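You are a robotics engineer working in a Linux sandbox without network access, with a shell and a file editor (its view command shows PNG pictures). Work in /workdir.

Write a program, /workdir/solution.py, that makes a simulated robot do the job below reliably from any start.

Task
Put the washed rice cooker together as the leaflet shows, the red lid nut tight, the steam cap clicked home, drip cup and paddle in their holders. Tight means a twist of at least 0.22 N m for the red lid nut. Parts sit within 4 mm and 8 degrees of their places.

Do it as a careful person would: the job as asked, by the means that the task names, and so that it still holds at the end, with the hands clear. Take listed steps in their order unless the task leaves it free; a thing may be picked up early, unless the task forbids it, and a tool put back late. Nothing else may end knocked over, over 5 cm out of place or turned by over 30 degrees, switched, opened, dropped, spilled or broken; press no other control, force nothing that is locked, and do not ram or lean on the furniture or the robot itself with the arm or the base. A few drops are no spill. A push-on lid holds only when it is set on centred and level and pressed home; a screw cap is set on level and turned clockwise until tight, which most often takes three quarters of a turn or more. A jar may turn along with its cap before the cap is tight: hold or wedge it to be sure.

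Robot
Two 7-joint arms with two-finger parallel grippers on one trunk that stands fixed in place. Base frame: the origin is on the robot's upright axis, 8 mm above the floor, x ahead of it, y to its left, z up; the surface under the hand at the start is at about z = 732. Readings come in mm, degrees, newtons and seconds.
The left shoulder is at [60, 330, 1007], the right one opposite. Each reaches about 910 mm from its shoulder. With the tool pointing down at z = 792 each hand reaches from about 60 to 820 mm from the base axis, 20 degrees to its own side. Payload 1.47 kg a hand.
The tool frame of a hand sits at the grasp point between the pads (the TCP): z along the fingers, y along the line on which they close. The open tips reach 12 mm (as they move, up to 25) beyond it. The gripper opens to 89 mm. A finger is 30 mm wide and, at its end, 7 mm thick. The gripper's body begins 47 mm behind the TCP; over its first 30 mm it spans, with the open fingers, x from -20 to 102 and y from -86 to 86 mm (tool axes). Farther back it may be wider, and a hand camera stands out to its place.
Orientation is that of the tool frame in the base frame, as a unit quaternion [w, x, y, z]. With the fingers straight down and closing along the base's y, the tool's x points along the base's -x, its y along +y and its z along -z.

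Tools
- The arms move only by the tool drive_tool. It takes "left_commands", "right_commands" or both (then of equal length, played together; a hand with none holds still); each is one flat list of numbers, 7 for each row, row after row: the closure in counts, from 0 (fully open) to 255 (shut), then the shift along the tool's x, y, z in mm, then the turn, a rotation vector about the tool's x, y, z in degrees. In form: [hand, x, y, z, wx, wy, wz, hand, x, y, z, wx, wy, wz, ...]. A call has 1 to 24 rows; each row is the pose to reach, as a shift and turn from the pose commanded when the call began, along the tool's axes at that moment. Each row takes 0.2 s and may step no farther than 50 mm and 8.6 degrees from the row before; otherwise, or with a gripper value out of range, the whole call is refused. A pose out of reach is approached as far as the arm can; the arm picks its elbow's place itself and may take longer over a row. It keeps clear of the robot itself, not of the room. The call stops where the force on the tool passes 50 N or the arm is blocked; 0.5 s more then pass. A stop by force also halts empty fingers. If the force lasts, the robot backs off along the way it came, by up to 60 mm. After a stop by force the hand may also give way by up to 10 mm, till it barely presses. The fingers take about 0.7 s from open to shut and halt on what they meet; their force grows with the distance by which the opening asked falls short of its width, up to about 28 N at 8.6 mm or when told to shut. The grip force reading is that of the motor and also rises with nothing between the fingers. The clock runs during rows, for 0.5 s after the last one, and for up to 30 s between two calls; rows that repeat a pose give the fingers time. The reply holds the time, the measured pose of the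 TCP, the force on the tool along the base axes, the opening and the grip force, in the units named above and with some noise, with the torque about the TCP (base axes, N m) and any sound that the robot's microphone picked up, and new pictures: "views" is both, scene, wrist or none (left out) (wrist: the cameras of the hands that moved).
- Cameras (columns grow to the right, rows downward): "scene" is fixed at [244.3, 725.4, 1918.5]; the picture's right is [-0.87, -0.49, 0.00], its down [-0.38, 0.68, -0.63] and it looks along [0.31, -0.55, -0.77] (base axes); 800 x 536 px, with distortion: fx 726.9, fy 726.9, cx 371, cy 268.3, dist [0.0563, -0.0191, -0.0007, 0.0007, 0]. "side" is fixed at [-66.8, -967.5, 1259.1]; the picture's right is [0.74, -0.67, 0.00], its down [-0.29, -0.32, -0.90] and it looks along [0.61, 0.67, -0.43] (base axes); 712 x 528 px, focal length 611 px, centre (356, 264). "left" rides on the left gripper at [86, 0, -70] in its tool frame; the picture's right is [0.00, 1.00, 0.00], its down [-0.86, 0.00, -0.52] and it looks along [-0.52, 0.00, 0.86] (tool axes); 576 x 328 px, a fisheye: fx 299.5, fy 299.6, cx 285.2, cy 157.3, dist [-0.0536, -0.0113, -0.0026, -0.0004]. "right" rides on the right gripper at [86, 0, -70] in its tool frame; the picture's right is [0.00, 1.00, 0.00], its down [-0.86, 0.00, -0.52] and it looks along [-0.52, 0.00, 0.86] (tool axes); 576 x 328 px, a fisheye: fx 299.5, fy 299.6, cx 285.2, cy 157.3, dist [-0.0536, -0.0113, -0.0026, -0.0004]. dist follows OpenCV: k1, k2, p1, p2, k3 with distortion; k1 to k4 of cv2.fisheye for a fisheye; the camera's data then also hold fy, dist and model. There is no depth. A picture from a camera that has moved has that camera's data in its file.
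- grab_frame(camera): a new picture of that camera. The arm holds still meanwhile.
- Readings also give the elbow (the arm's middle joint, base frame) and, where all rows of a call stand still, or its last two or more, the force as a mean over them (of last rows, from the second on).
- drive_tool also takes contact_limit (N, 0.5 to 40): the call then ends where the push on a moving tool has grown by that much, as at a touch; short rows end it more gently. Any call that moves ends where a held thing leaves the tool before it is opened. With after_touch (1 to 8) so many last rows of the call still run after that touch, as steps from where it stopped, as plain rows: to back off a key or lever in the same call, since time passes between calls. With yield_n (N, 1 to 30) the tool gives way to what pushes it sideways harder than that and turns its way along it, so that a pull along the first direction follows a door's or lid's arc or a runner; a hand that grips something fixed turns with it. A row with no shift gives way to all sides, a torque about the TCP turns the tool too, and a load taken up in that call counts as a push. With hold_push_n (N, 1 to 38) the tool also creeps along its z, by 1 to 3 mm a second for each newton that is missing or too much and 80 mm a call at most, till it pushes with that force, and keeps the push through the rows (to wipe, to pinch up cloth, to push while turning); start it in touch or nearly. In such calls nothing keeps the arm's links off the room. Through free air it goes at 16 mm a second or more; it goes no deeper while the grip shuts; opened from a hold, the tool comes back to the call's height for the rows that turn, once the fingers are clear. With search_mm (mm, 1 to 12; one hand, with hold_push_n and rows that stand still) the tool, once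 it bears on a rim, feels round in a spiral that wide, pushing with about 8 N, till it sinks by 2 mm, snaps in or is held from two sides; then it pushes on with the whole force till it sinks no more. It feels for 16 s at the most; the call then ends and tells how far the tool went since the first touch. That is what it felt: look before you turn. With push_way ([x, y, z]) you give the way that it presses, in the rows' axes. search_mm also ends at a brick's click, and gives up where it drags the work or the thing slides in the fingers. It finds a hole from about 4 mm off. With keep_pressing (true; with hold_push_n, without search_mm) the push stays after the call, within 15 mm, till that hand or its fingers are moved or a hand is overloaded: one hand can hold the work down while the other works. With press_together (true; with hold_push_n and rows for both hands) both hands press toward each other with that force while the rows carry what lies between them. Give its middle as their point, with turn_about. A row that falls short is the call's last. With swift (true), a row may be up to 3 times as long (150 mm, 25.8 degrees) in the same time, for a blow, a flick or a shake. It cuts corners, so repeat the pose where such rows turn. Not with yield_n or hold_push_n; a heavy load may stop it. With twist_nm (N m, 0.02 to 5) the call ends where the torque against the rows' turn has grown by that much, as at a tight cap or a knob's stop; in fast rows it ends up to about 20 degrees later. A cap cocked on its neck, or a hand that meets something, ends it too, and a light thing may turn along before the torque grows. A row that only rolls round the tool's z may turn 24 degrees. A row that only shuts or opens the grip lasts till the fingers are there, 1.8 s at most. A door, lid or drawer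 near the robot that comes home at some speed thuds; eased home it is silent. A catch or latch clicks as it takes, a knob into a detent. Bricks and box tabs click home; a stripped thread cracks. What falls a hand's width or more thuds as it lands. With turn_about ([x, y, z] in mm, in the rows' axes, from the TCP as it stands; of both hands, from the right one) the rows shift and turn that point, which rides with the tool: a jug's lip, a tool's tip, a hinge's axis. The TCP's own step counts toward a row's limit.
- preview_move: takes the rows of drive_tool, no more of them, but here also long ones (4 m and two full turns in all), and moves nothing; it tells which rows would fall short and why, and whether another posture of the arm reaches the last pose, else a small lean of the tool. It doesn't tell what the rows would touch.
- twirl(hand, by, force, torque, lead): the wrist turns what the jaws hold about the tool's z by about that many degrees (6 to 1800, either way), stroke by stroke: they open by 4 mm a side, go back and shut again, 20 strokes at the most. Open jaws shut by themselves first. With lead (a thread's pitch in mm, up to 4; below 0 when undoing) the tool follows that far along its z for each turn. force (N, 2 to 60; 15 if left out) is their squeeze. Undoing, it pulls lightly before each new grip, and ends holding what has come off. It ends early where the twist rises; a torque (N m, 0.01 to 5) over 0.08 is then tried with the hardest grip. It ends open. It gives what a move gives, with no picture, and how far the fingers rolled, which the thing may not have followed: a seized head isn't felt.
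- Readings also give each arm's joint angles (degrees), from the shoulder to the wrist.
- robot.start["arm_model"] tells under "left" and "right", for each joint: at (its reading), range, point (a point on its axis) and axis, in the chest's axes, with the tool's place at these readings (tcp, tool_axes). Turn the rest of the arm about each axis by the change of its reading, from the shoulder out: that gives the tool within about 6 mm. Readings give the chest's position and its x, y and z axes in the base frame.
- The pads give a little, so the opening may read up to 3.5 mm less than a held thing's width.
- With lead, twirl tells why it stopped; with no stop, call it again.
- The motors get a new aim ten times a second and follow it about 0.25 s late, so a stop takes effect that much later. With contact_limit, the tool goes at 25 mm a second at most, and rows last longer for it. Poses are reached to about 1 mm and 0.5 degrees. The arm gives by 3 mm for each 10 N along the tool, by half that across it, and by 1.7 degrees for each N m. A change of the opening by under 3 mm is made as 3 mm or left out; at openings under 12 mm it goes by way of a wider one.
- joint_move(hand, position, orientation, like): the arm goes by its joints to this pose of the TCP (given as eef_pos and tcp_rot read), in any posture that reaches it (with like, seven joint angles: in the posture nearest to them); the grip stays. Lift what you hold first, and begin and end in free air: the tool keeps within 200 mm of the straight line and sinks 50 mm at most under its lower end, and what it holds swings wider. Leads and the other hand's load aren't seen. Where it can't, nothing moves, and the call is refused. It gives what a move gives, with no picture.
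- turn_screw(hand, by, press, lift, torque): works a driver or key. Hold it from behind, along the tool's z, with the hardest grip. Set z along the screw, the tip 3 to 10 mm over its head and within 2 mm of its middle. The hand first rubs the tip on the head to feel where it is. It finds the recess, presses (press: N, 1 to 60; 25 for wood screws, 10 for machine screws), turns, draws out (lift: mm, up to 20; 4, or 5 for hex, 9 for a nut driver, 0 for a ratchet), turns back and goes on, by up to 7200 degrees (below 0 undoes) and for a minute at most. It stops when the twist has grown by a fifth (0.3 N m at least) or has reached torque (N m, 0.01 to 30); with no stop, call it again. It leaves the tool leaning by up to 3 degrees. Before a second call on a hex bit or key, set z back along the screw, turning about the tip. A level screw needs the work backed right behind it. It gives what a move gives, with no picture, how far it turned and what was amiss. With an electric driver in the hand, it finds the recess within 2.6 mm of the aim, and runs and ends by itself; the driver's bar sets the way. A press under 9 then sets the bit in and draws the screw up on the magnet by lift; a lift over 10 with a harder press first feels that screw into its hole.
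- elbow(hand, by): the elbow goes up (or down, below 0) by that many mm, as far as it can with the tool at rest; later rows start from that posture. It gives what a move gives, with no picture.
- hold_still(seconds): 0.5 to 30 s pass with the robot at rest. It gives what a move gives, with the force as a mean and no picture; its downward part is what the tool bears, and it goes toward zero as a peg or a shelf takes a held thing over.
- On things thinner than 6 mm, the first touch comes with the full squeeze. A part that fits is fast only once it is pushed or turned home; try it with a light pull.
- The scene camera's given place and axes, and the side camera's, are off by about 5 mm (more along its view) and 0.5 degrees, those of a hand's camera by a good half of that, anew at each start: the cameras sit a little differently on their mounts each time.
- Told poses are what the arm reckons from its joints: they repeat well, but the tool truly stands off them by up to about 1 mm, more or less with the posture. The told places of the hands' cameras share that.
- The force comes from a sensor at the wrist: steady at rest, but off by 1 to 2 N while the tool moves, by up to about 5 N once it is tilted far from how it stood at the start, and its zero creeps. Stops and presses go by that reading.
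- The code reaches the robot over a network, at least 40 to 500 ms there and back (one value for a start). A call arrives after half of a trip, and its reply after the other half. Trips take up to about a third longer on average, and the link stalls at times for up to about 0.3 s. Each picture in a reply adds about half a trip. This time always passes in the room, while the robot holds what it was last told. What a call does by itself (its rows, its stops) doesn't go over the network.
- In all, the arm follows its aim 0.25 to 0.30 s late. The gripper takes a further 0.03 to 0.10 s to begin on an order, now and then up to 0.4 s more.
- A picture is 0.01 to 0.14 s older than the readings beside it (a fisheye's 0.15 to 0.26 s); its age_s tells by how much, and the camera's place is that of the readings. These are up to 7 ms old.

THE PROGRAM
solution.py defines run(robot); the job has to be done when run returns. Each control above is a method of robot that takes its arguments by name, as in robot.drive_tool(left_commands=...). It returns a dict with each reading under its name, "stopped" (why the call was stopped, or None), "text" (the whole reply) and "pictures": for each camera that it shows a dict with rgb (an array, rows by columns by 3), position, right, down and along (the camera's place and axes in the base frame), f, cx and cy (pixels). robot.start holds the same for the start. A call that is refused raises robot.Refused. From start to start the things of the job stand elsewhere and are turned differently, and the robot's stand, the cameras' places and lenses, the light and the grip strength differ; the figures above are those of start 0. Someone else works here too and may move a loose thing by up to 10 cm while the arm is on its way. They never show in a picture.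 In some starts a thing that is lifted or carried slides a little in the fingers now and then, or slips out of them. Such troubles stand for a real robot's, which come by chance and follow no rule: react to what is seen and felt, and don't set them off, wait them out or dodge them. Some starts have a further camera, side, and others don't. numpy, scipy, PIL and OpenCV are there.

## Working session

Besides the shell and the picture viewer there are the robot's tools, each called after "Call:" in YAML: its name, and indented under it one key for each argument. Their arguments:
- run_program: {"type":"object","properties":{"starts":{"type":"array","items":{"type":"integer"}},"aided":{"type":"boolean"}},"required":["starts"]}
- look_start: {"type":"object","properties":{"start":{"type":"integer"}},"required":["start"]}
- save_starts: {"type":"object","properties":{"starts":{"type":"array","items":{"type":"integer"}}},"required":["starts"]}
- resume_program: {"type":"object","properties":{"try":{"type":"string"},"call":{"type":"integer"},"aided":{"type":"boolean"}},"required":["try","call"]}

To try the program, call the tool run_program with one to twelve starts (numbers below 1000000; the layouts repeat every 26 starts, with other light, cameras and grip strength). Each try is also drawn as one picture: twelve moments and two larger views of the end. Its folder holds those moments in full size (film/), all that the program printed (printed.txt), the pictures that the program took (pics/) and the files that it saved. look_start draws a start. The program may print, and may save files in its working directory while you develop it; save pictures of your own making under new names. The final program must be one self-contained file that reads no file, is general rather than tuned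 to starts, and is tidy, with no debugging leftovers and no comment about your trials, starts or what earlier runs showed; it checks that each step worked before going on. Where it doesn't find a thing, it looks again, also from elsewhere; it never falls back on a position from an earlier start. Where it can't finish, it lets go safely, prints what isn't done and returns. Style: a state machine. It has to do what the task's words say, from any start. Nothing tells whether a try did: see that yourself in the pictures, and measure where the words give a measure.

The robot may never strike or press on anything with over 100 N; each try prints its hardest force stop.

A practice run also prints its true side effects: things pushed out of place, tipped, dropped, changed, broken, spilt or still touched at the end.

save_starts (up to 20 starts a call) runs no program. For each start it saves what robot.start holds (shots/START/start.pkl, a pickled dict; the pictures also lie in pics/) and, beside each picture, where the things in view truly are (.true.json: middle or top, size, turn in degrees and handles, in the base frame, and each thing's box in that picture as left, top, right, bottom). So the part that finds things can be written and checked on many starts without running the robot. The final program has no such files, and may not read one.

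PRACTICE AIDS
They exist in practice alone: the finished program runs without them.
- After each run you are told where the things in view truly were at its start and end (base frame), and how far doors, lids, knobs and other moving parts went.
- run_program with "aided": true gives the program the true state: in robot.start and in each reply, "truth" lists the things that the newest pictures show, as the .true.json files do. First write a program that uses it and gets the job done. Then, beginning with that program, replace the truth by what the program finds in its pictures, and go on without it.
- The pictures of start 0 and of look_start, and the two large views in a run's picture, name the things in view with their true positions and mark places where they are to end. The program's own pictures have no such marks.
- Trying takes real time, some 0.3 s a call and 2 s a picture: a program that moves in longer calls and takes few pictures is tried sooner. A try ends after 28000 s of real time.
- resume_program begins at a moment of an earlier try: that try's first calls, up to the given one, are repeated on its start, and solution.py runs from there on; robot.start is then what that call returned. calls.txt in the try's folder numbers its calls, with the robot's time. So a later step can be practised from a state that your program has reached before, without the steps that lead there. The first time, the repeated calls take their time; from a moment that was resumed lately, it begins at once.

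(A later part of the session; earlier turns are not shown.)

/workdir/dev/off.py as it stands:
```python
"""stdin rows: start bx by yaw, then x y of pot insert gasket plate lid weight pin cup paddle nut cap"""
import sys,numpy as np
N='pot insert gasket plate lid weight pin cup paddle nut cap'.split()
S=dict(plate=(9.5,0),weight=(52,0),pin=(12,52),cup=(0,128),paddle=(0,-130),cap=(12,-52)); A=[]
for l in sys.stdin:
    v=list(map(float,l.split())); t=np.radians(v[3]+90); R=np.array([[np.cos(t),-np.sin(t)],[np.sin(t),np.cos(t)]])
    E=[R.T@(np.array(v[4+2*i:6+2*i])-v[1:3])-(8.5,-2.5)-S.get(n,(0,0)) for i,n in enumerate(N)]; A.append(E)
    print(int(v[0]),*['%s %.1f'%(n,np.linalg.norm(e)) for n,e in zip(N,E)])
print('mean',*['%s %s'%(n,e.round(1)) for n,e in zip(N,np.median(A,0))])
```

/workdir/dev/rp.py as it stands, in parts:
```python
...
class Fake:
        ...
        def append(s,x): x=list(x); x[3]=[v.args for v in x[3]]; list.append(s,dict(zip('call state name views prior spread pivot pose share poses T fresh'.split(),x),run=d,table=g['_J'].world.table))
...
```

Call:
run_program:
  starts: [231,232,233,234,235,236,237,238,239,240]

```text
start 231: the program ran to its end; ended at 858 s after 531 calls; force stops 0; side effects: none; picture: runs/079_start231/film.png
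truly, at the start (base frame, mm): rice cooker body middle [679.0, -32.0, 818.0], turned -85.0 degrees; inner pot middle [917.0, 228.0, 800.0], turned -57.0 degrees; steaming insert middle [524.0, 192.0, 775.0], turned -96.0 degrees; grey sealing gasket middle [581.0, -308.0, 751.0], turned -91.0 degrees; steel pressure plate middle [887.0, -272.0, 770.0], turned -85.0 degrees; cream lid shell middle [706.0, -535.0, 764.0], turned -95.0 degrees; pressure weight middle [665.0, 384.0, 757.0], turned -76.0 degrees; red float pin middle [479.0, 455.0, 764.0], turned -87.0 degrees; drip cup middle [845.0, -442.0, 768.0], turned -63.0 degrees; rice paddle middle [554.0, 434.0, 831.0], turned -87.0 degrees; red lid nut middle [657.0, 278.0, 756.0], turned -69.0 degrees; black steam cap middle [486.0, 411.0, 766.0], turned -87.0 degrees; draining block middle [520.0, 432.0, 765.0], turned -87.0 degrees
truly, at the end (base frame, mm): rice cooker body middle [679.0, -32.0, 818.0], turned -85.0 degrees; inner pot middle [689.0, -33.0, 835.0], turned -86.0 degrees; steaming insert middle [689.0, -33.0, 814.0], turned -121.0 degrees; grey sealing gasket middle [688.0, -33.0, 874.0], turned -42.0 degrees; steel pressure plate middle [698.0, -32.0, 901.0], turned -85.0 degrees; cream lid shell middle [689.0, -33.0, 904.0], turned -86.0 degrees; pressure weight middle [741.0, -29.0, 925.0], turned -147.0 degrees; red float pin middle [696.0, 20.0, 903.0], turned -176.0 degrees; drip cup middle [676.0, 94.0, 818.0], turned 95.0 degrees; rice paddle middle [698.0, -164.0, 856.0], turned 9.0 degrees; red lid nut middle [688.0, -33.0, 920.0], turned -134.0 degrees; black steam cap middle [705.0, -84.0, 909.0], turned 139.0 degrees; draining block middle [520.0, 432.0, 765.0], turned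 -87.0 degrees
The inner pot is in place.
The steaming insert is in place.
The sealing gasket is in place.
The pressure plate is in place.
Trouble: the fingers did not close on the lid shell
The lid shell is in place.
The red lid nut is in place.
The steam cap is in place.
The float pin is in place.
The pressure weight is in place.
The rice paddle is in place.
The drip cup is in place.

start 232: the program ran to its end; ended at 1001 s after 577 calls; force stops 0; side effects: none; picture: runs/079_start232/film.png
truly, at the start (base frame, mm): rice cooker body middle [709.0, -108.0, 819.0], turned -89.0 degrees; inner pot middle [824.0, 177.0, 800.0], turned -107.0 degrees; steaming insert middle [604.0, 144.0, 775.0], turned -86.0 degrees; grey sealing gasket middle [581.0, -387.0, 751.0], turned -75.0 degrees; steel pressure plate middle [825.0, -363.0, 771.0], turned -90.0 degrees; cream lid shell middle [683.0, -609.0, 764.0], turned -88.0 degrees; pressure weight middle [641.0, 269.0, 758.0], turned -76.0 degrees; red float pin middle [509.0, 387.0, 764.0], turned -95.0 degrees; drip cup middle [891.0, -491.0, 768.0], turned -98.0 degrees; rice paddle middle [580.0, 355.0, 832.0], turned -95.0 degrees; red lid nut middle [461.0, 217.0, 756.0], turned -93.0 degrees; black steam cap middle [510.0, 342.0, 767.0], turned -95.0 degrees
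truly, at the end (base frame, mm): rice cooker body middle [709.0, -108.0, 819.0], turned -89.0 degrees; inner pot middle [718.0, -109.0, 835.0], turned -91.0 degrees; steaming insert middle [719.0, -110.0, 814.0], turned -116.0 degrees; grey sealing gasket middle [718.0, -109.0, 874.0], turned -16.0 degrees; steel pressure plate middle [728.0, -109.0, 902.0], turned -90.0 degrees; cream lid shell middle [718.0, -109.0, 904.0], turned -90.0 degrees; pressure weight middle [771.0, -109.0, 926.0], turned 164.0 degrees; red float pin middle [730.0, -57.0, 903.0], turned -61.0 degrees; drip cup middle [717.0, 18.0, 818.0], turned -89.0 degrees; rice paddle middle [718.0, -241.0, 857.0], turned 4.0 degrees; red lid nut middle [718.0, -109.0, 920.0], turned -150.0 degrees; black steam cap middle [730.0, -161.0, 909.0], turned -79.0 degrees; draining block middle [547.0, 358.0, 765.0], turned -95.0 degrees
The inner pot is in place.
The steaming insert is in place.
The sealing gasket is in place.
The pressure plate is in place.
The lid shell is in place.
The red lid nut is in place.
The steam cap is in place.
The float pin is in place.
The pressure weight is in place.
The rice paddle is in place.
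Trouble: the right arm was stopped on its way: stopped in row 16 (right hand): the held thing left the tool; the commanded pose is now the measured one
The drip cup is in place.

start 233: the program ran to its end; ended at 1367 s after 733 calls; force stops 0; side effects: none; picture: runs/079_start233/film.png
truly, at the start (base frame, mm): rice cooker body middle [674.0, -115.0, 814.0], turned -92.0 degrees; inner pot middle [842.0, 174.0, 796.0], turned -103.0 degrees; steaming insert middle [600.0, 123.0, 771.0], turned -98.0 degrees; grey sealing gasket middle [583.0, -389.0, 747.0], turned -93.0 degrees; steel pressure plate middle [829.0, -369.0, 766.0], turned -94.0 degrees; cream lid shell middle [659.0, -624.0, 760.0], turned -73.0 degrees; pressure weight middle [655.0, 230.0, 753.0], turned -91.0 degrees; red float pin middle [597.0, 413.0, 760.0], turned -107.0 degrees; drip cup middle [864.0, -547.0, 764.0], turned -100.0 degrees; rice paddle middle [660.0, 367.0, 827.0], turned -107.0 degrees; red lid nut middle [509.0, 271.0, 752.0], turned -77.0 degrees; black steam cap middle [589.0, 368.0, 763.0], turned -107.0 degrees
truly, at the end (base frame, mm): rice cooker body middle [674.0, -115.0, 814.0], turned -92.0 degrees; inner pot middle [683.0, -115.0, 831.0], turned -94.0 degrees; steaming insert middle [683.0, -116.0, 810.0], turned -127.0 degrees; grey sealing gasket middle [683.0, -115.0, 870.0], turned -52.0 degrees; steel pressure plate middle [692.0, -116.0, 897.0], turned -93.0 degrees; cream lid shell middle [682.0, -116.0, 900.0], turned -93.0 degrees; pressure weight middle [735.0, -118.0, 921.0], turned -124.0 degrees; red float pin middle [697.0, -65.0, 899.0], turned -79.0 degrees; drip cup middle [687.0, 11.0, 814.0],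 turned -91.0 degrees; rice paddle middle [678.0, -248.0, 852.0], turned 1.0 degrees; red lid nut middle [683.0, -116.0, 916.0], turned -179.0 degrees; black steam cap middle [691.0, -169.0, 905.0], turned 132.0 degrees; draining block middle [628.0, 377.0, 761.0], turned -107.0 degrees
The inner pot is in place.
The steaming insert is in place.
The sealing gasket is in place.
The pressure plate is in place.
The lid shell is in place.
Trouble: the fingers did not close on the red lid nut
Trouble: the right arm was stopped on its way: stopped in row 11 (right hand): the held thing left the tool; the commanded pose is now the measured one
The red lid nut is in place.
The steam cap is in place.
The float pin is in place.
The pressure weight is in place.
The rice paddle is in place.
Trouble: the drip cup slipped out of the fingers
The drip cup is in place.

start 234: the program ran to its end; ended at 760 s after 492 calls; force stops 0; side effects: none; picture: runs/079_start234/film.png
truly, at the start (base frame, mm): rice cooker body middle [669.0, -189.0, 806.0], turned -95.0 degrees; inner pot middle [888.0, 73.0, 788.0], turned -84.0 degrees; steaming insert middle [662.0, 62.0, 763.0], turned -95.0 degrees; grey sealing gasket middle [573.0, -442.0, 739.0], turned -100.0 degrees; steel pressure plate middle [815.0, -469.0, 758.0], turned -97.0 degrees; cream lid shell middle [527.0, -662.0, 752.0], turned -103.0 degrees; pressure weight middle [565.0, 103.0, 745.0], turned -94.0 degrees; red float pin middle [531.0, 323.0, 752.0], turned -87.0 degrees; drip cup middle [722.0, -618.0, 756.0], turned -125.0 degrees; rice paddle middle [606.0, 301.0, 819.0], turned -87.0 degrees; red lid nut middle [713.0, 179.0, 744.0], turned -81.0 degrees; black steam cap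 middle [538.0, 278.0, 755.0], turned -87.0 degrees
truly, at the end (base frame, mm): rice cooker body middle [669.0, -189.0, 806.0], turned -95.0 degrees; inner pot middle [679.0, -189.0, 823.0], turned -97.0 degrees; steaming insert middle [678.0, -189.0, 802.0], turned -117.0 degrees; grey sealing gasket middle [678.0, -189.0, 862.0], turned -77.0 degrees; steel pressure plate middle [687.0, -191.0, 889.0], turned -97.0 degrees; cream lid shell middle [677.0, -190.0, 892.0], turned -96.0 degrees; pressure weight middle [730.0, -196.0, 913.0], turned -131.0 degrees; red float pin middle [695.0, -139.0, 891.0], turned -112.0 degrees; drip cup middle [689.0, -65.0, 806.0], turned -95.0 degrees; rice paddle middle [666.0, -322.0, 844.0], turned -2.0 degrees; red lid nut middle [677.0, -190.0, 908.0], turned -37.0 degrees; black steam cap middle [683.0, -243.0, 897.0], turned -82.0 degrees; draining block middle [572.0, 299.0, 753.0], turned -87.0 degrees
The inner pot is in place.
The steaming insert is in place.
The sealing gasket is in place.
The pressure plate is in place.
The lid shell is in place.
The red lid nut is in place.
The steam cap is in place.
The float pin is in place.
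The pressure weight is in place.
The rice paddle is in place.
The drip cup is in place.

start 235: the program ran to its end; ended at 1426 s after 734 calls; force stops 0; side effects: none; picture: runs/079_start235/film.png
truly, at the start (base frame, mm): rice cooker body middle [704.0, -98.0, 819.0], turned -90.0 degrees; inner pot middle [872.0, 208.0, 800.0], turned -98.0 degrees; steaming insert middle [675.0, 148.0, 775.0], turned -88.0 degrees; grey sealing gasket middle [632.0, -349.0, 751.0], turned -92.0 degrees; steel pressure plate middle [870.0, -357.0, 771.0], turned -90.0 degrees; cream lid shell middle [637.0, -572.0, 764.0], turned -102.0 degrees; pressure weight middle [565.0, 157.0, 758.0], turned -84.0 degrees; red float pin middle [629.0, 435.0, 764.0], turned -108.0 degrees; drip cup middle [826.0, -521.0, 768.0], turned -91.0 degrees; rice paddle middle [691.0, 388.0, 832.0], turned -108.0 degrees; red lid nut middle [483.0, 207.0, 756.0], turned -52.0 degrees; black steam cap middle [620.0, 391.0, 767.0], turned -108.0 degrees; draining block middle [660.0, 399.0, 765.0], turned -108.0 degrees
truly, at the end (base frame, mm): rice cooker body middle [704.0, -98.0, 819.0], turned -90.0 degrees; inner pot middle [714.0, -99.0, 835.0], turned -91.0 degrees; steaming insert middle [714.0, -100.0, 814.0], turned -119.0 degrees; grey sealing gasket middle [713.0, -100.0, 874.0], turned -107.0 degrees; steel pressure plate middle [722.0, -101.0, 902.0], turned -90.0 degrees; cream lid shell middle [712.0, -100.0, 904.0], turned -90.0 degrees; pressure weight middle [765.0, -102.0, 926.0], turned -30.0 degrees; red float pin middle [725.0, -48.0, 903.0], turned 164.0 degrees; drip cup middle [713.0, 28.0, 818.0], turned -90.0 degrees; rice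 paddle middle [712.0, -231.0, 857.0], turned 3.0 degrees; red lid nut middle [713.0, -101.0, 920.0], turned -106.0 degrees; black steam cap middle [724.0, -153.0, 909.0], turned -76.0 degrees; draining block middle [660.0, 399.0, 765.0], turned -108.0 degrees
The inner pot is in place.
The steaming insert is in place.
The sealing gasket is in place.
Trouble: the fingers did not close on the pressure plate
The pressure plate is in place.
Trouble: the right arm was stopped on its way: stopped in row 10 (right hand): the held thing left the tool; the commanded pose is now the measured one
The lid shell is in place.
The red lid nut is in place.
The steam cap is in place.
The float pin is in place.
Trouble: the pressure weight slipped out of the fingers
The pressure weight is in place.
Trouble: the left arm was stopped on its way: stopped in row 19 (left hand): the held thing left the tool; the commanded pose is now the measured one
Trouble: the right arm was stopped on its way: stopped in row 14 (right hand): the held thing left the tool; the commanded pose is now the measured one
The rice paddle is in place.
The drip cup is in place.

start 236: the program ran to its end; ended at 841 s after 523 calls; force stops 0; side effects: none; picture: runs/079_start236/film.png
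truly, at the start (base frame, mm): rice cooker body middle [662.0, -161.0, 810.0], turned -97.0 degrees; inner pot middle [917.0, 109.0, 791.0], turned -78.0 degrees; steaming insert middle [692.0, 68.0, 766.0], turned -97.0 degrees; grey sealing gasket middle [506.0, -419.0, 742.0], turned -106.0 degrees; steel pressure plate middle [810.0, -452.0, 762.0], turned -97.0 degrees; cream lid shell middle [584.0, -659.0, 755.0], turned -93.0 degrees; pressure weight middle [755.0, 161.0, 748.0], turned -107.0 degrees; red float pin middle [622.0, 324.0, 755.0], turned -78.0 degrees; drip cup middle [768.0, -633.0, 759.0], turned -79.0 degrees; rice paddle middle [699.0, 315.0, 823.0], turned -78.0 degrees; red lid nut middle [555.0, 138.0, 747.0], turned -66.0 degrees; black steam cap middle [636.0, 281.0, 758.0], turned -78.0 degrees
truly, at the end (base frame, mm): rice cooker body middle [662.0, -161.0, 810.0], turned -97.0 degrees; inner pot middle [671.0, -164.0, 826.0], turned -97.0 degrees; steaming insert middle [671.0, -165.0, 805.0], turned -119.0 degrees; grey sealing gasket middle [672.0, -164.0, 865.0], turned -83.0 degrees; steel pressure plate middle [680.0, -166.0, 893.0], turned -98.0 degrees; cream lid shell middle [671.0, -165.0, 895.0], turned -97.0 degrees; pressure weight middle [723.0, -171.0, 916.0], turned -174.0 degrees; red float pin middle [690.0, -115.0, 894.0], turned -53.0 degrees; drip cup middle [687.0, -38.0, 809.0], turned 83.0 degrees; rice paddle middle [654.0, -294.0, 848.0], turned -3.0 degrees; red lid nut middle [671.0, -164.0, 911.0], turned -96.0 degrees; black steam cap middle [676.0, -218.0, 900.0], turned 128.0 degrees
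The inner pot is in place.
The steaming insert is in place.
The sealing gasket is in place.
The pressure plate is in place.
The lid shell is in place.
The red lid nut is in place.
The steam cap is in place.
The float pin is in place.
The pressure weight is in place.
The rice paddle is in place.
The drip cup is in place.

start 237: the program ran to its end; ended at 863 s after 530 calls; force stops 0; side effects: none; picture: runs/079_start237/film.png
truly, at the start (base frame, mm): rice cooker body middle [674.0, -238.0, 817.0], turned -98.0 degrees; inner pot middle [835.0, 19.0, 799.0], turned -99.0 degrees; steaming insert middle [614.0, 25.0, 774.0], turned -106.0 degrees; grey sealing gasket middle [469.0, -468.0, 750.0], turned -101.0 degrees; steel pressure plate middle [776.0, -526.0, 769.0], turned -99.0 degrees; cream lid shell middle [514.0, -705.0, 763.0], turned -100.0 degrees; pressure weight middle [693.0, 123.0, 756.0], turned -71.0 degrees; red float pin middle [602.0, 288.0, 763.0], turned -95.0 degrees; drip cup middle [690.0, -666.0, 767.0], turned -73.0 degrees; rice paddle middle [674.0, 257.0, 830.0], turned -95.0 degrees; red lid nut middle [539.0, 179.0, 755.0], turned -109.0 degrees; black steam cap middle [604.0, 243.0, 766.0], turned -95.0 degrees; draining block middle [640.0, 260.0, 764.0], turned -95.0 degrees
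truly, at the end (base frame, mm): rice cooker body middle [674.0, -238.0, 817.0], turned -98.0 degrees; inner pot middle [684.0, -240.0, 834.0], turned -98.0 degrees; steaming insert middle [684.0, -241.0, 813.0], turned -114.0 degrees; grey sealing gasket middle [683.0, -240.0, 873.0], turned -65.0 degrees; steel pressure plate middle [692.0, -243.0, 900.0], turned -98.0 degrees; cream lid shell middle [683.0, -241.0, 903.0], turned -98.0 degrees; pressure weight middle [734.0, -248.0, 924.0], turned -96.0 degrees; red float pin middle [703.0, -191.0, 902.0], turned -143.0 degrees; drip cup middle [699.0, -114.0, 817.0], turned 82.0 degrees; rice paddle middle [663.0, -371.0, 855.0], turned -4.0 degrees; red lid nut middle [683.0, -241.0, 919.0], turned -155.0 degrees; black steam cap middle [687.0, -294.0, 908.0], turned 172.0 degrees
The inner pot is in place.
The steaming insert is in place.
The sealing gasket is in place.
The pressure plate is in place.
The lid shell is in place.
The red lid nut is in place.
The steam cap is in place.
The float pin is in place.
The pressure weight is in place.
The rice paddle is in place.
The drip cup is in place.

start 238: the program ran to its end; ended at 894 s after 471 calls; force stops 0; side effects: none; picture: runs/079_start238/film.png
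truly, at the start (base frame, mm): rice cooker body middle [669.0, -234.0, 822.0], turned -102.0 degrees; inner pot middle [872.0, 48.0, 803.0], turned -102.0 degrees; steaming insert middle [557.0, 38.0, 778.0], turned -105.0 degrees; grey sealing gasket middle [515.0, -482.0, 754.0], turned -94.0 degrees; steel pressure plate middle [766.0, -507.0, 774.0], turned -100.0 degrees; cream lid shell middle [558.0, -703.0, 767.0], turned -104.0 degrees; pressure weight middle [691.0, 68.0, 760.0], turned -85.0 degrees; red float pin middle [623.0, 279.0, 767.0], turned -108.0 degrees; drip cup middle [700.0, -688.0, 771.0], turned -78.0 degrees; rice paddle middle [686.0, 233.0, 835.0], turned -108.0 degrees; red lid nut middle [529.0, 174.0, 759.0], turned -109.0 degrees; black steam cap middle [614.0, 235.0, 770.0], turned -108.0 degrees
truly, at the end (base frame, mm): rice cooker body middle [669.0, -234.0, 822.0], turned -102.0 degrees; inner pot middle [677.0, -237.0, 838.0], turned -103.0 degrees; steaming insert middle [677.0, -239.0, 817.0], turned -117.0 degrees; grey sealing gasket middle [677.0, -238.0, 877.0], turned -61.0 degrees; steel pressure plate middle [686.0, -240.0, 905.0], turned -103.0 degrees; cream lid shell middle [676.0, -238.0, 907.0], turned -103.0 degrees; pressure weight middle [728.0, -249.0, 928.0], turned -112.0 degrees; red float pin middle [700.0, -189.0, 906.0], turned -133.0 degrees; drip cup middle [703.0, -113.0, 821.0], turned 78.0 degrees; rice paddle middle [650.0, -366.0, 860.0], turned -8.0 degrees; red lid nut middle [677.0, -238.0, 923.0], turned -163.0 degrees; black steam cap middle [676.0, -291.0, 912.0], turned -88.0 degrees
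The inner pot is in place.
The steaming insert is in place.
The sealing gasket is in place.
The pressure plate is in place.
The lid shell is in place.
The red lid nut is in place.
The steam cap is in place.
The float pin is in place.
The pressure weight is in place.
The rice paddle is in place.
The drip cup is in place.

start 239: the program ran to its end; ended at 1065 s after 634 calls; force stops 0; side effects: none; picture: runs/079_start239/film.png
truly, at the start (base frame, mm): rice cooker body middle [675.0, -161.0, 824.0], turned -90.0 degrees; inner pot middle [814.0, 119.0, 806.0], turned -81.0 degrees; steaming insert middle [544.0, 81.0, 781.0], turned -86.0 degrees; grey sealing gasket middle [554.0, -416.0, 757.0], turned -98.0 degrees; steel pressure plate middle [798.0, -425.0, 776.0], turned -92.0 degrees; cream lid shell middle [617.0, -639.0, 770.0], turned -85.0 degrees; pressure weight middle [634.0, 212.0, 763.0], turned -79.0 degrees; red float pin middle [554.0, 346.0, 770.0], turned -101.0 degrees; drip cup middle [820.0, -550.0, 774.0], turned -76.0 degrees; rice paddle middle [621.0, 307.0, 837.0], turned -101.0 degrees; red lid nut middle [504.0, 208.0, 762.0], turned -81.0 degrees; black steam cap middle [550.0, 301.0, 773.0], turned -101.0 degrees
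truly, at the end (base frame, mm): rice cooker body middle [675.0, -161.0, 824.0], turned -90.0 degrees; inner pot middle [685.0, -163.0, 841.0], turned -90.0 degrees; steaming insert middle [685.0, -163.0, 820.0], turned -104.0 degrees; grey sealing gasket middle [685.0, -163.0, 880.0], turned -68.0 degrees; steel pressure plate middle [694.0, -163.0, 907.0], turned -91.0 degrees; cream lid shell middle [685.0, -163.0, 910.0], turned -91.0 degrees; pressure weight middle [737.0, -164.0, 931.0], turned -114.0 degrees; red float pin middle [698.0, -111.0, 909.0], turned -61.0 degrees; drip cup middle [684.0, -35.0, 824.0], turned -90.0 degrees; rice paddle middle [682.0, -294.0, 862.0], turned 3.0 degrees; red lid nut middle [684.0, -163.0, 926.0], turned -120.0 degrees; black steam cap middle [695.0, -216.0, 915.0], turned 163.0 degrees; draining block middle [588.0, 314.0, 771.0], turned -101.0 degrees
The inner pot is in place.
The steaming insert is in place.
The sealing gasket is in place.
The pressure plate is in place.
The lid shell is in place.
The red lid nut is in place.
The steam cap is in place.
The float pin is in place.
The pressure weight is in place.
Trouble: the left arm was stopped on its way: stopped in row 9 (left hand): the held thing left the tool; the commanded pose is now the measured one
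The rice paddle is in place.
Trouble: the right arm was stopped on its way: stopped in row 8 (right hand): the held thing left the tool; the commanded pose is now the measured one
The drip cup is in place.

start 240: the program ran to its end; ended at 1184 s after 563 calls; force stops 0; side effects: none; picture: runs/079_start240/film.png
truly, at the start (base frame, mm): rice cooker body middle [644.0, -76.0, 816.0], turned -88.0 degrees; inner pot middle [896.0, 99.0, 797.0], turned -71.0 degrees; steaming insert middle [556.0, 166.0, 772.0], turned -90.0 degrees; grey sealing gasket middle [601.0, -342.0, 748.0], turned -94.0 degrees; steel pressure plate middle [833.0, -326.0, 768.0], turned -88.0 degrees; cream lid shell middle [594.0, -563.0, 761.0], turned -73.0 degrees; pressure weight middle [655.0, 305.0, 754.0], turned -81.0 degrees; red float pin middle [599.0, 424.0, 761.0], turned -67.0 degrees; drip cup middle [825.0, -502.0, 765.0], turned -74.0 degrees; rice paddle middle [676.0, 429.0, 829.0], turned -67.0 degrees; red lid nut middle [457.0, 277.0, 753.0], turned -93.0 degrees; black steam cap middle [621.0, 384.0, 764.0], turned -67.0 degrees
truly, at the end (base frame, mm): rice cooker body middle [644.0, -76.0, 816.0], turned -88.0 degrees; inner pot middle [653.0, -78.0, 832.0], turned -89.0 degrees; steaming insert middle [652.0, -80.0, 811.0], turned -103.0 degrees; grey sealing gasket middle [653.0, -79.0, 871.0], turned -77.0 degrees; steel pressure plate middle [662.0, -78.0, 899.0], turned -89.0 degrees; cream lid shell middle [652.0, -77.0, 901.0], turned -89.0 degrees; pressure weight middle [705.0, -76.0, 922.0], turned -65.0 degrees; red float pin middle [664.0, -25.0, 900.0], turned -149.0 degrees; drip cup middle [649.0,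 49.0, 815.0], turned 92.0 degrees; rice paddle middle [657.0, -209.0, 854.0], turned 5.0 degrees; red lid nut middle [653.0, -78.0, 917.0], turned -147.0 degrees; black steam cap middle [666.0, -129.0, 906.0], turned -73.0 degrees; draining block middle [645.0, 416.0, 762.0], turned -67.0 degrees
The inner pot is in place.
The steaming insert is in place.
The sealing gasket is in place.
The pressure plate is in place.
The lid shell is in place.
The red lid nut is in place.
The steam cap is in place.
The float pin is in place.
The pressure weight is in place.
Trouble: the fingers did not close on the rice paddle
The rice paddle is in place.
The drip cup is in place.
```

```bash
cd /workdir/dev; python off.py <<E
231 679 -32 -85 689 -33 689 -33 688 -33 698 -32 689 -33 741 -29 696 20 676 94 698 -164 688 -33 705 -84
232 709 -108 -89 718 -109 719 -110 718 -109 728 -109 718 -109 771 -109 730 -57 717 18 718 -241 718 -109 730 -161
233 674 -115 -92 683 -115 683 -116 683 -115 692 -116 682 -116 735 -118 697 -65 687 11 678 -248 683 -116 691 -169
234 669 -189 -95 679 -189 678 -189 678 -189 687 -191 677 -190 730 -196 695 -139 689 -65 666 -322 677 -190 683 -243
235 704 -98 -90 714 -99 714 -100 713 -100 722 -101 712 -100 765 -102 725 -48 713 28 712 -231 713 -101 724 -153
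236 662 -161 -97 671 -164 671 -165 672 -164 680 -166 671 -165 723 -171 690 -115 687 -38 654 -294 671 -164 676 -218
237 674 -238 -98 684 -240 684 -241 683 -240 692 -243 683 -241 734 -248 703 -191 699 -114 663 -371 683 -241 687 -294
238 669 -234 -102 677 -237 677 -239 677 -238 686 -240 676 -238 728 -249 700 -189 703 -113 650 -366 677 -238 676 -291
239 675 -161 -90 685 -163 685 -163 685 -163 694 -163 685 -163 737 -164 698 -111 684 -35 682 -294 684 -163 695 -216
240 644 -76 -88 653 -78 652 -80 653 -79 662 -78 652 -77 705 -76 664 -25 649 49 657 -209 653 -78 666 -129
E
python - <<'E'
import cv2,glob,numpy as np
T=[]
for s in range(231,241):
    im=cv2.imread(sorted(glob.glob(f'/workdir/runs/079_start{s}/film/*.png'))[-1])[20:330,170:480]
    im=cv2.resize(im,(300,300)); cv2.putText(im,str(s),(3,16),0,.6,(255,0,255),2); T.append(im)
cv2.imwrite('a.png',np.vstack([np.hstack(T[:5]),np.hstack(T[5:])]))
E
cd ..; cmp solution.py runs/079_start240/solution.py && echo same; grep -n "open(\|pickle\|truth\|imwrite" solution.py; python -m pyflakes solution.py 2>&1 | head
```

```text
231 pot 1.5 insert 1.5 gasket 0.8 plate 1.3 lid 1.5 weight 1.5 pin 1.3 cup 0.6 paddle 1.3 nut 0.8 cap 1.0
232 pot 1.4 insert 1.5 gasket 1.4 plate 1.5 lid 1.4 weight 1.5 pin 1.8 cup 1.7 paddle 1.9 nut 1.4 cap 1.2
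233 pot 2.9 insert 1.9 gasket 2.9 plate 2.1 lid 1.8 weight 1.7 pin 1.5 cup 0.9 paddle 0.3 nut 1.9 cap 2.0
234 pot 3.7 insert 3.3 gasket 3.3 plate 2.1 lid 2.2 weight 1.2 pin 2.8 cup 0.7 paddle 0.3 nut 2.2 cap 2.7
235 pot 2.1 insert 1.6 gasket 0.7 plate 0.5 lid 0.7 weight 1.6 pin 0.7 cup 0.7 paddle 0.7 nut 0.7 cap 0.7
236 pot 1.0 insert 1.0 gasket 1.9 plate 0.5 lid 1.0 weight 1.3 pin 1.7 cup 1.4 paddle 0.5 nut 1.0 cap 0.5
237 pot 2.5 insert 2.0 gasket 1.9 plate 0.5 lid 1.1 weight 1.0 pin 2.0 cup 1.3 paddle 1.1 nut 1.1 cap 0.9
238 pot 1.2 insert 0.8 gasket 0.3 plate 0.2 lid 0.8 weight 0.3 pin 1.1 cup 0.4 paddle 0.7 nut 0.3 cap 1.8
239 pot 1.6 insert 1.6 gasket 1.6 plate 1.1 lid 1.6 weight 1.6 pin 2.5 cup 0.7 paddle 1.6 nut 0.7 cap 0.7
240 pot 0.5 insert 1.9 gasket 0.9 plate 0.2 lid 1.3 weight 0.6 pin 1.5 cup 1.1 paddle 0.9 nut 0.5 cap 0.8
mean pot [1.1 1.3] insert [1.1 0.5] gasket [0.5 0.7] plate [0.3 0.3] lid [0.  0.7] weight [0.7 0.2] pin [1.2 0.9] cup [0.5 0.3] paddle [-0.4 -0.5] nut [0.5 0.7] cap [-0.5  0.6]
same
python3.13: No module named pyflakes
```

View /workdir/dev/a.png

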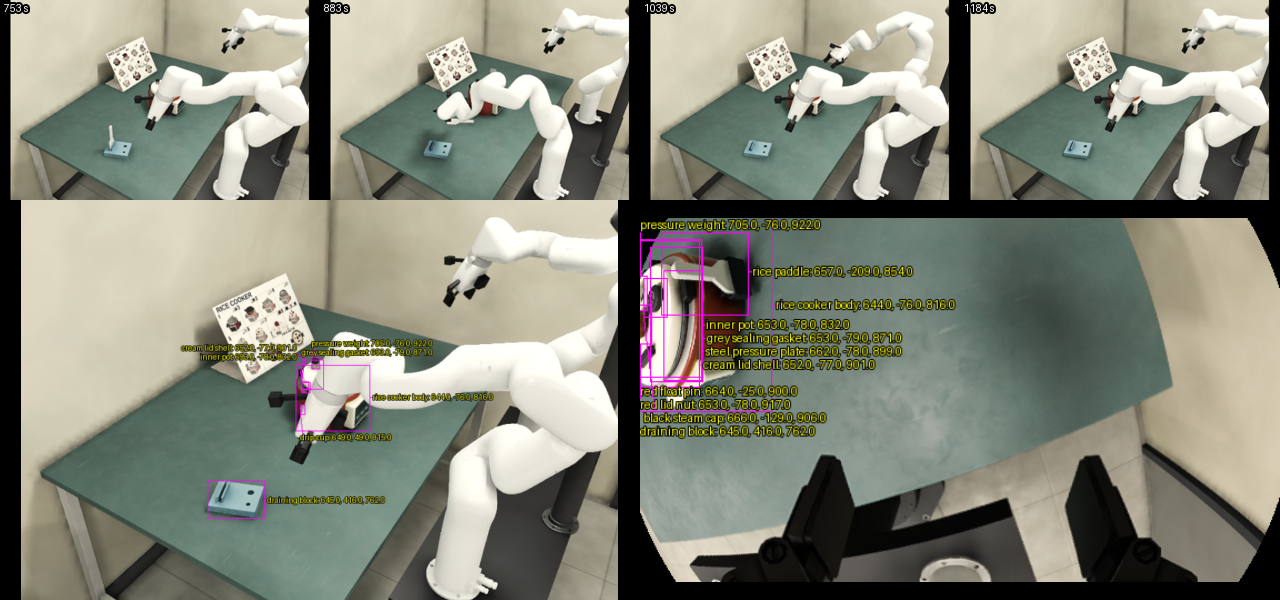

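```bash
cd /workdir; ls runs/079_start240/film; tail -4 runs/079_start240/calls.txt; python - <<'E'
import cv2
im=cv2.imread('/workdir/runs/079_start240/film.png'); cv2.imwrite('/workdir/dev/a.png',im[400:])
E
cmp solution.py runs/079_start240/solution.py && echo same
```

```text
00_0s.png
01_39s.png
02_86s.png
03_131s.png
04_189s.png
05_267s.png
06_413s.png
07_578s.png
08_753s.png
09_883s.png
10_1039s.png
11_1184s.png
560 1179.2 s drive_tool
561 1180.6 s hold_still
562 1181.2 s grab_frame
563 1184.2 s joint_move
same
```

View /workdir/dev/a.png

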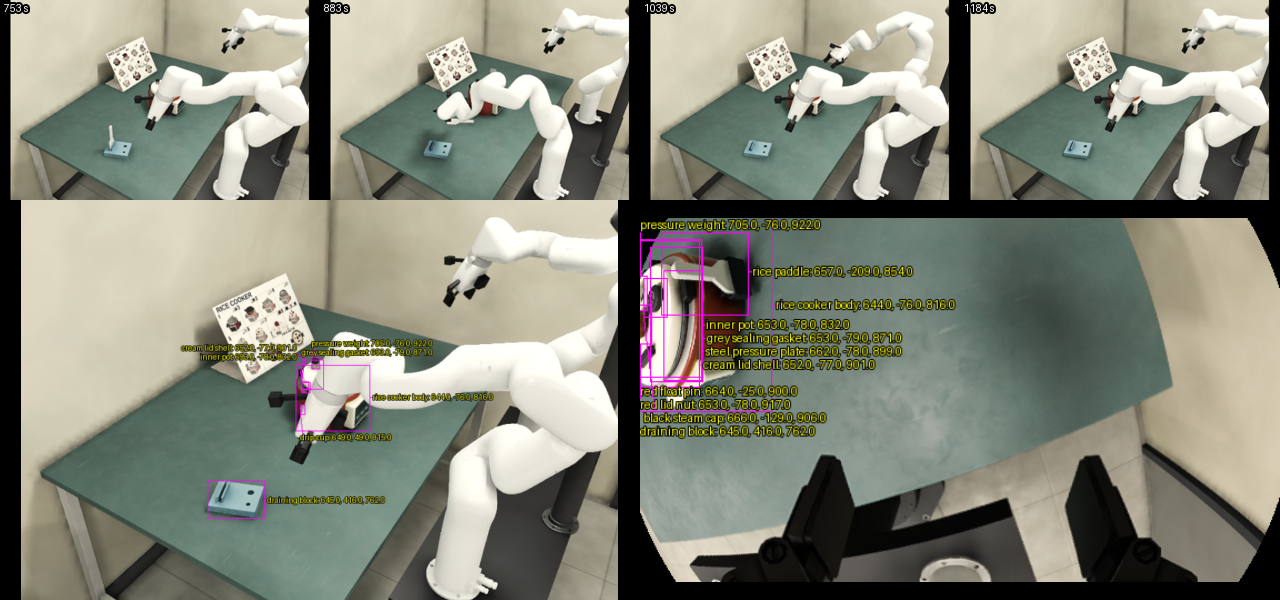

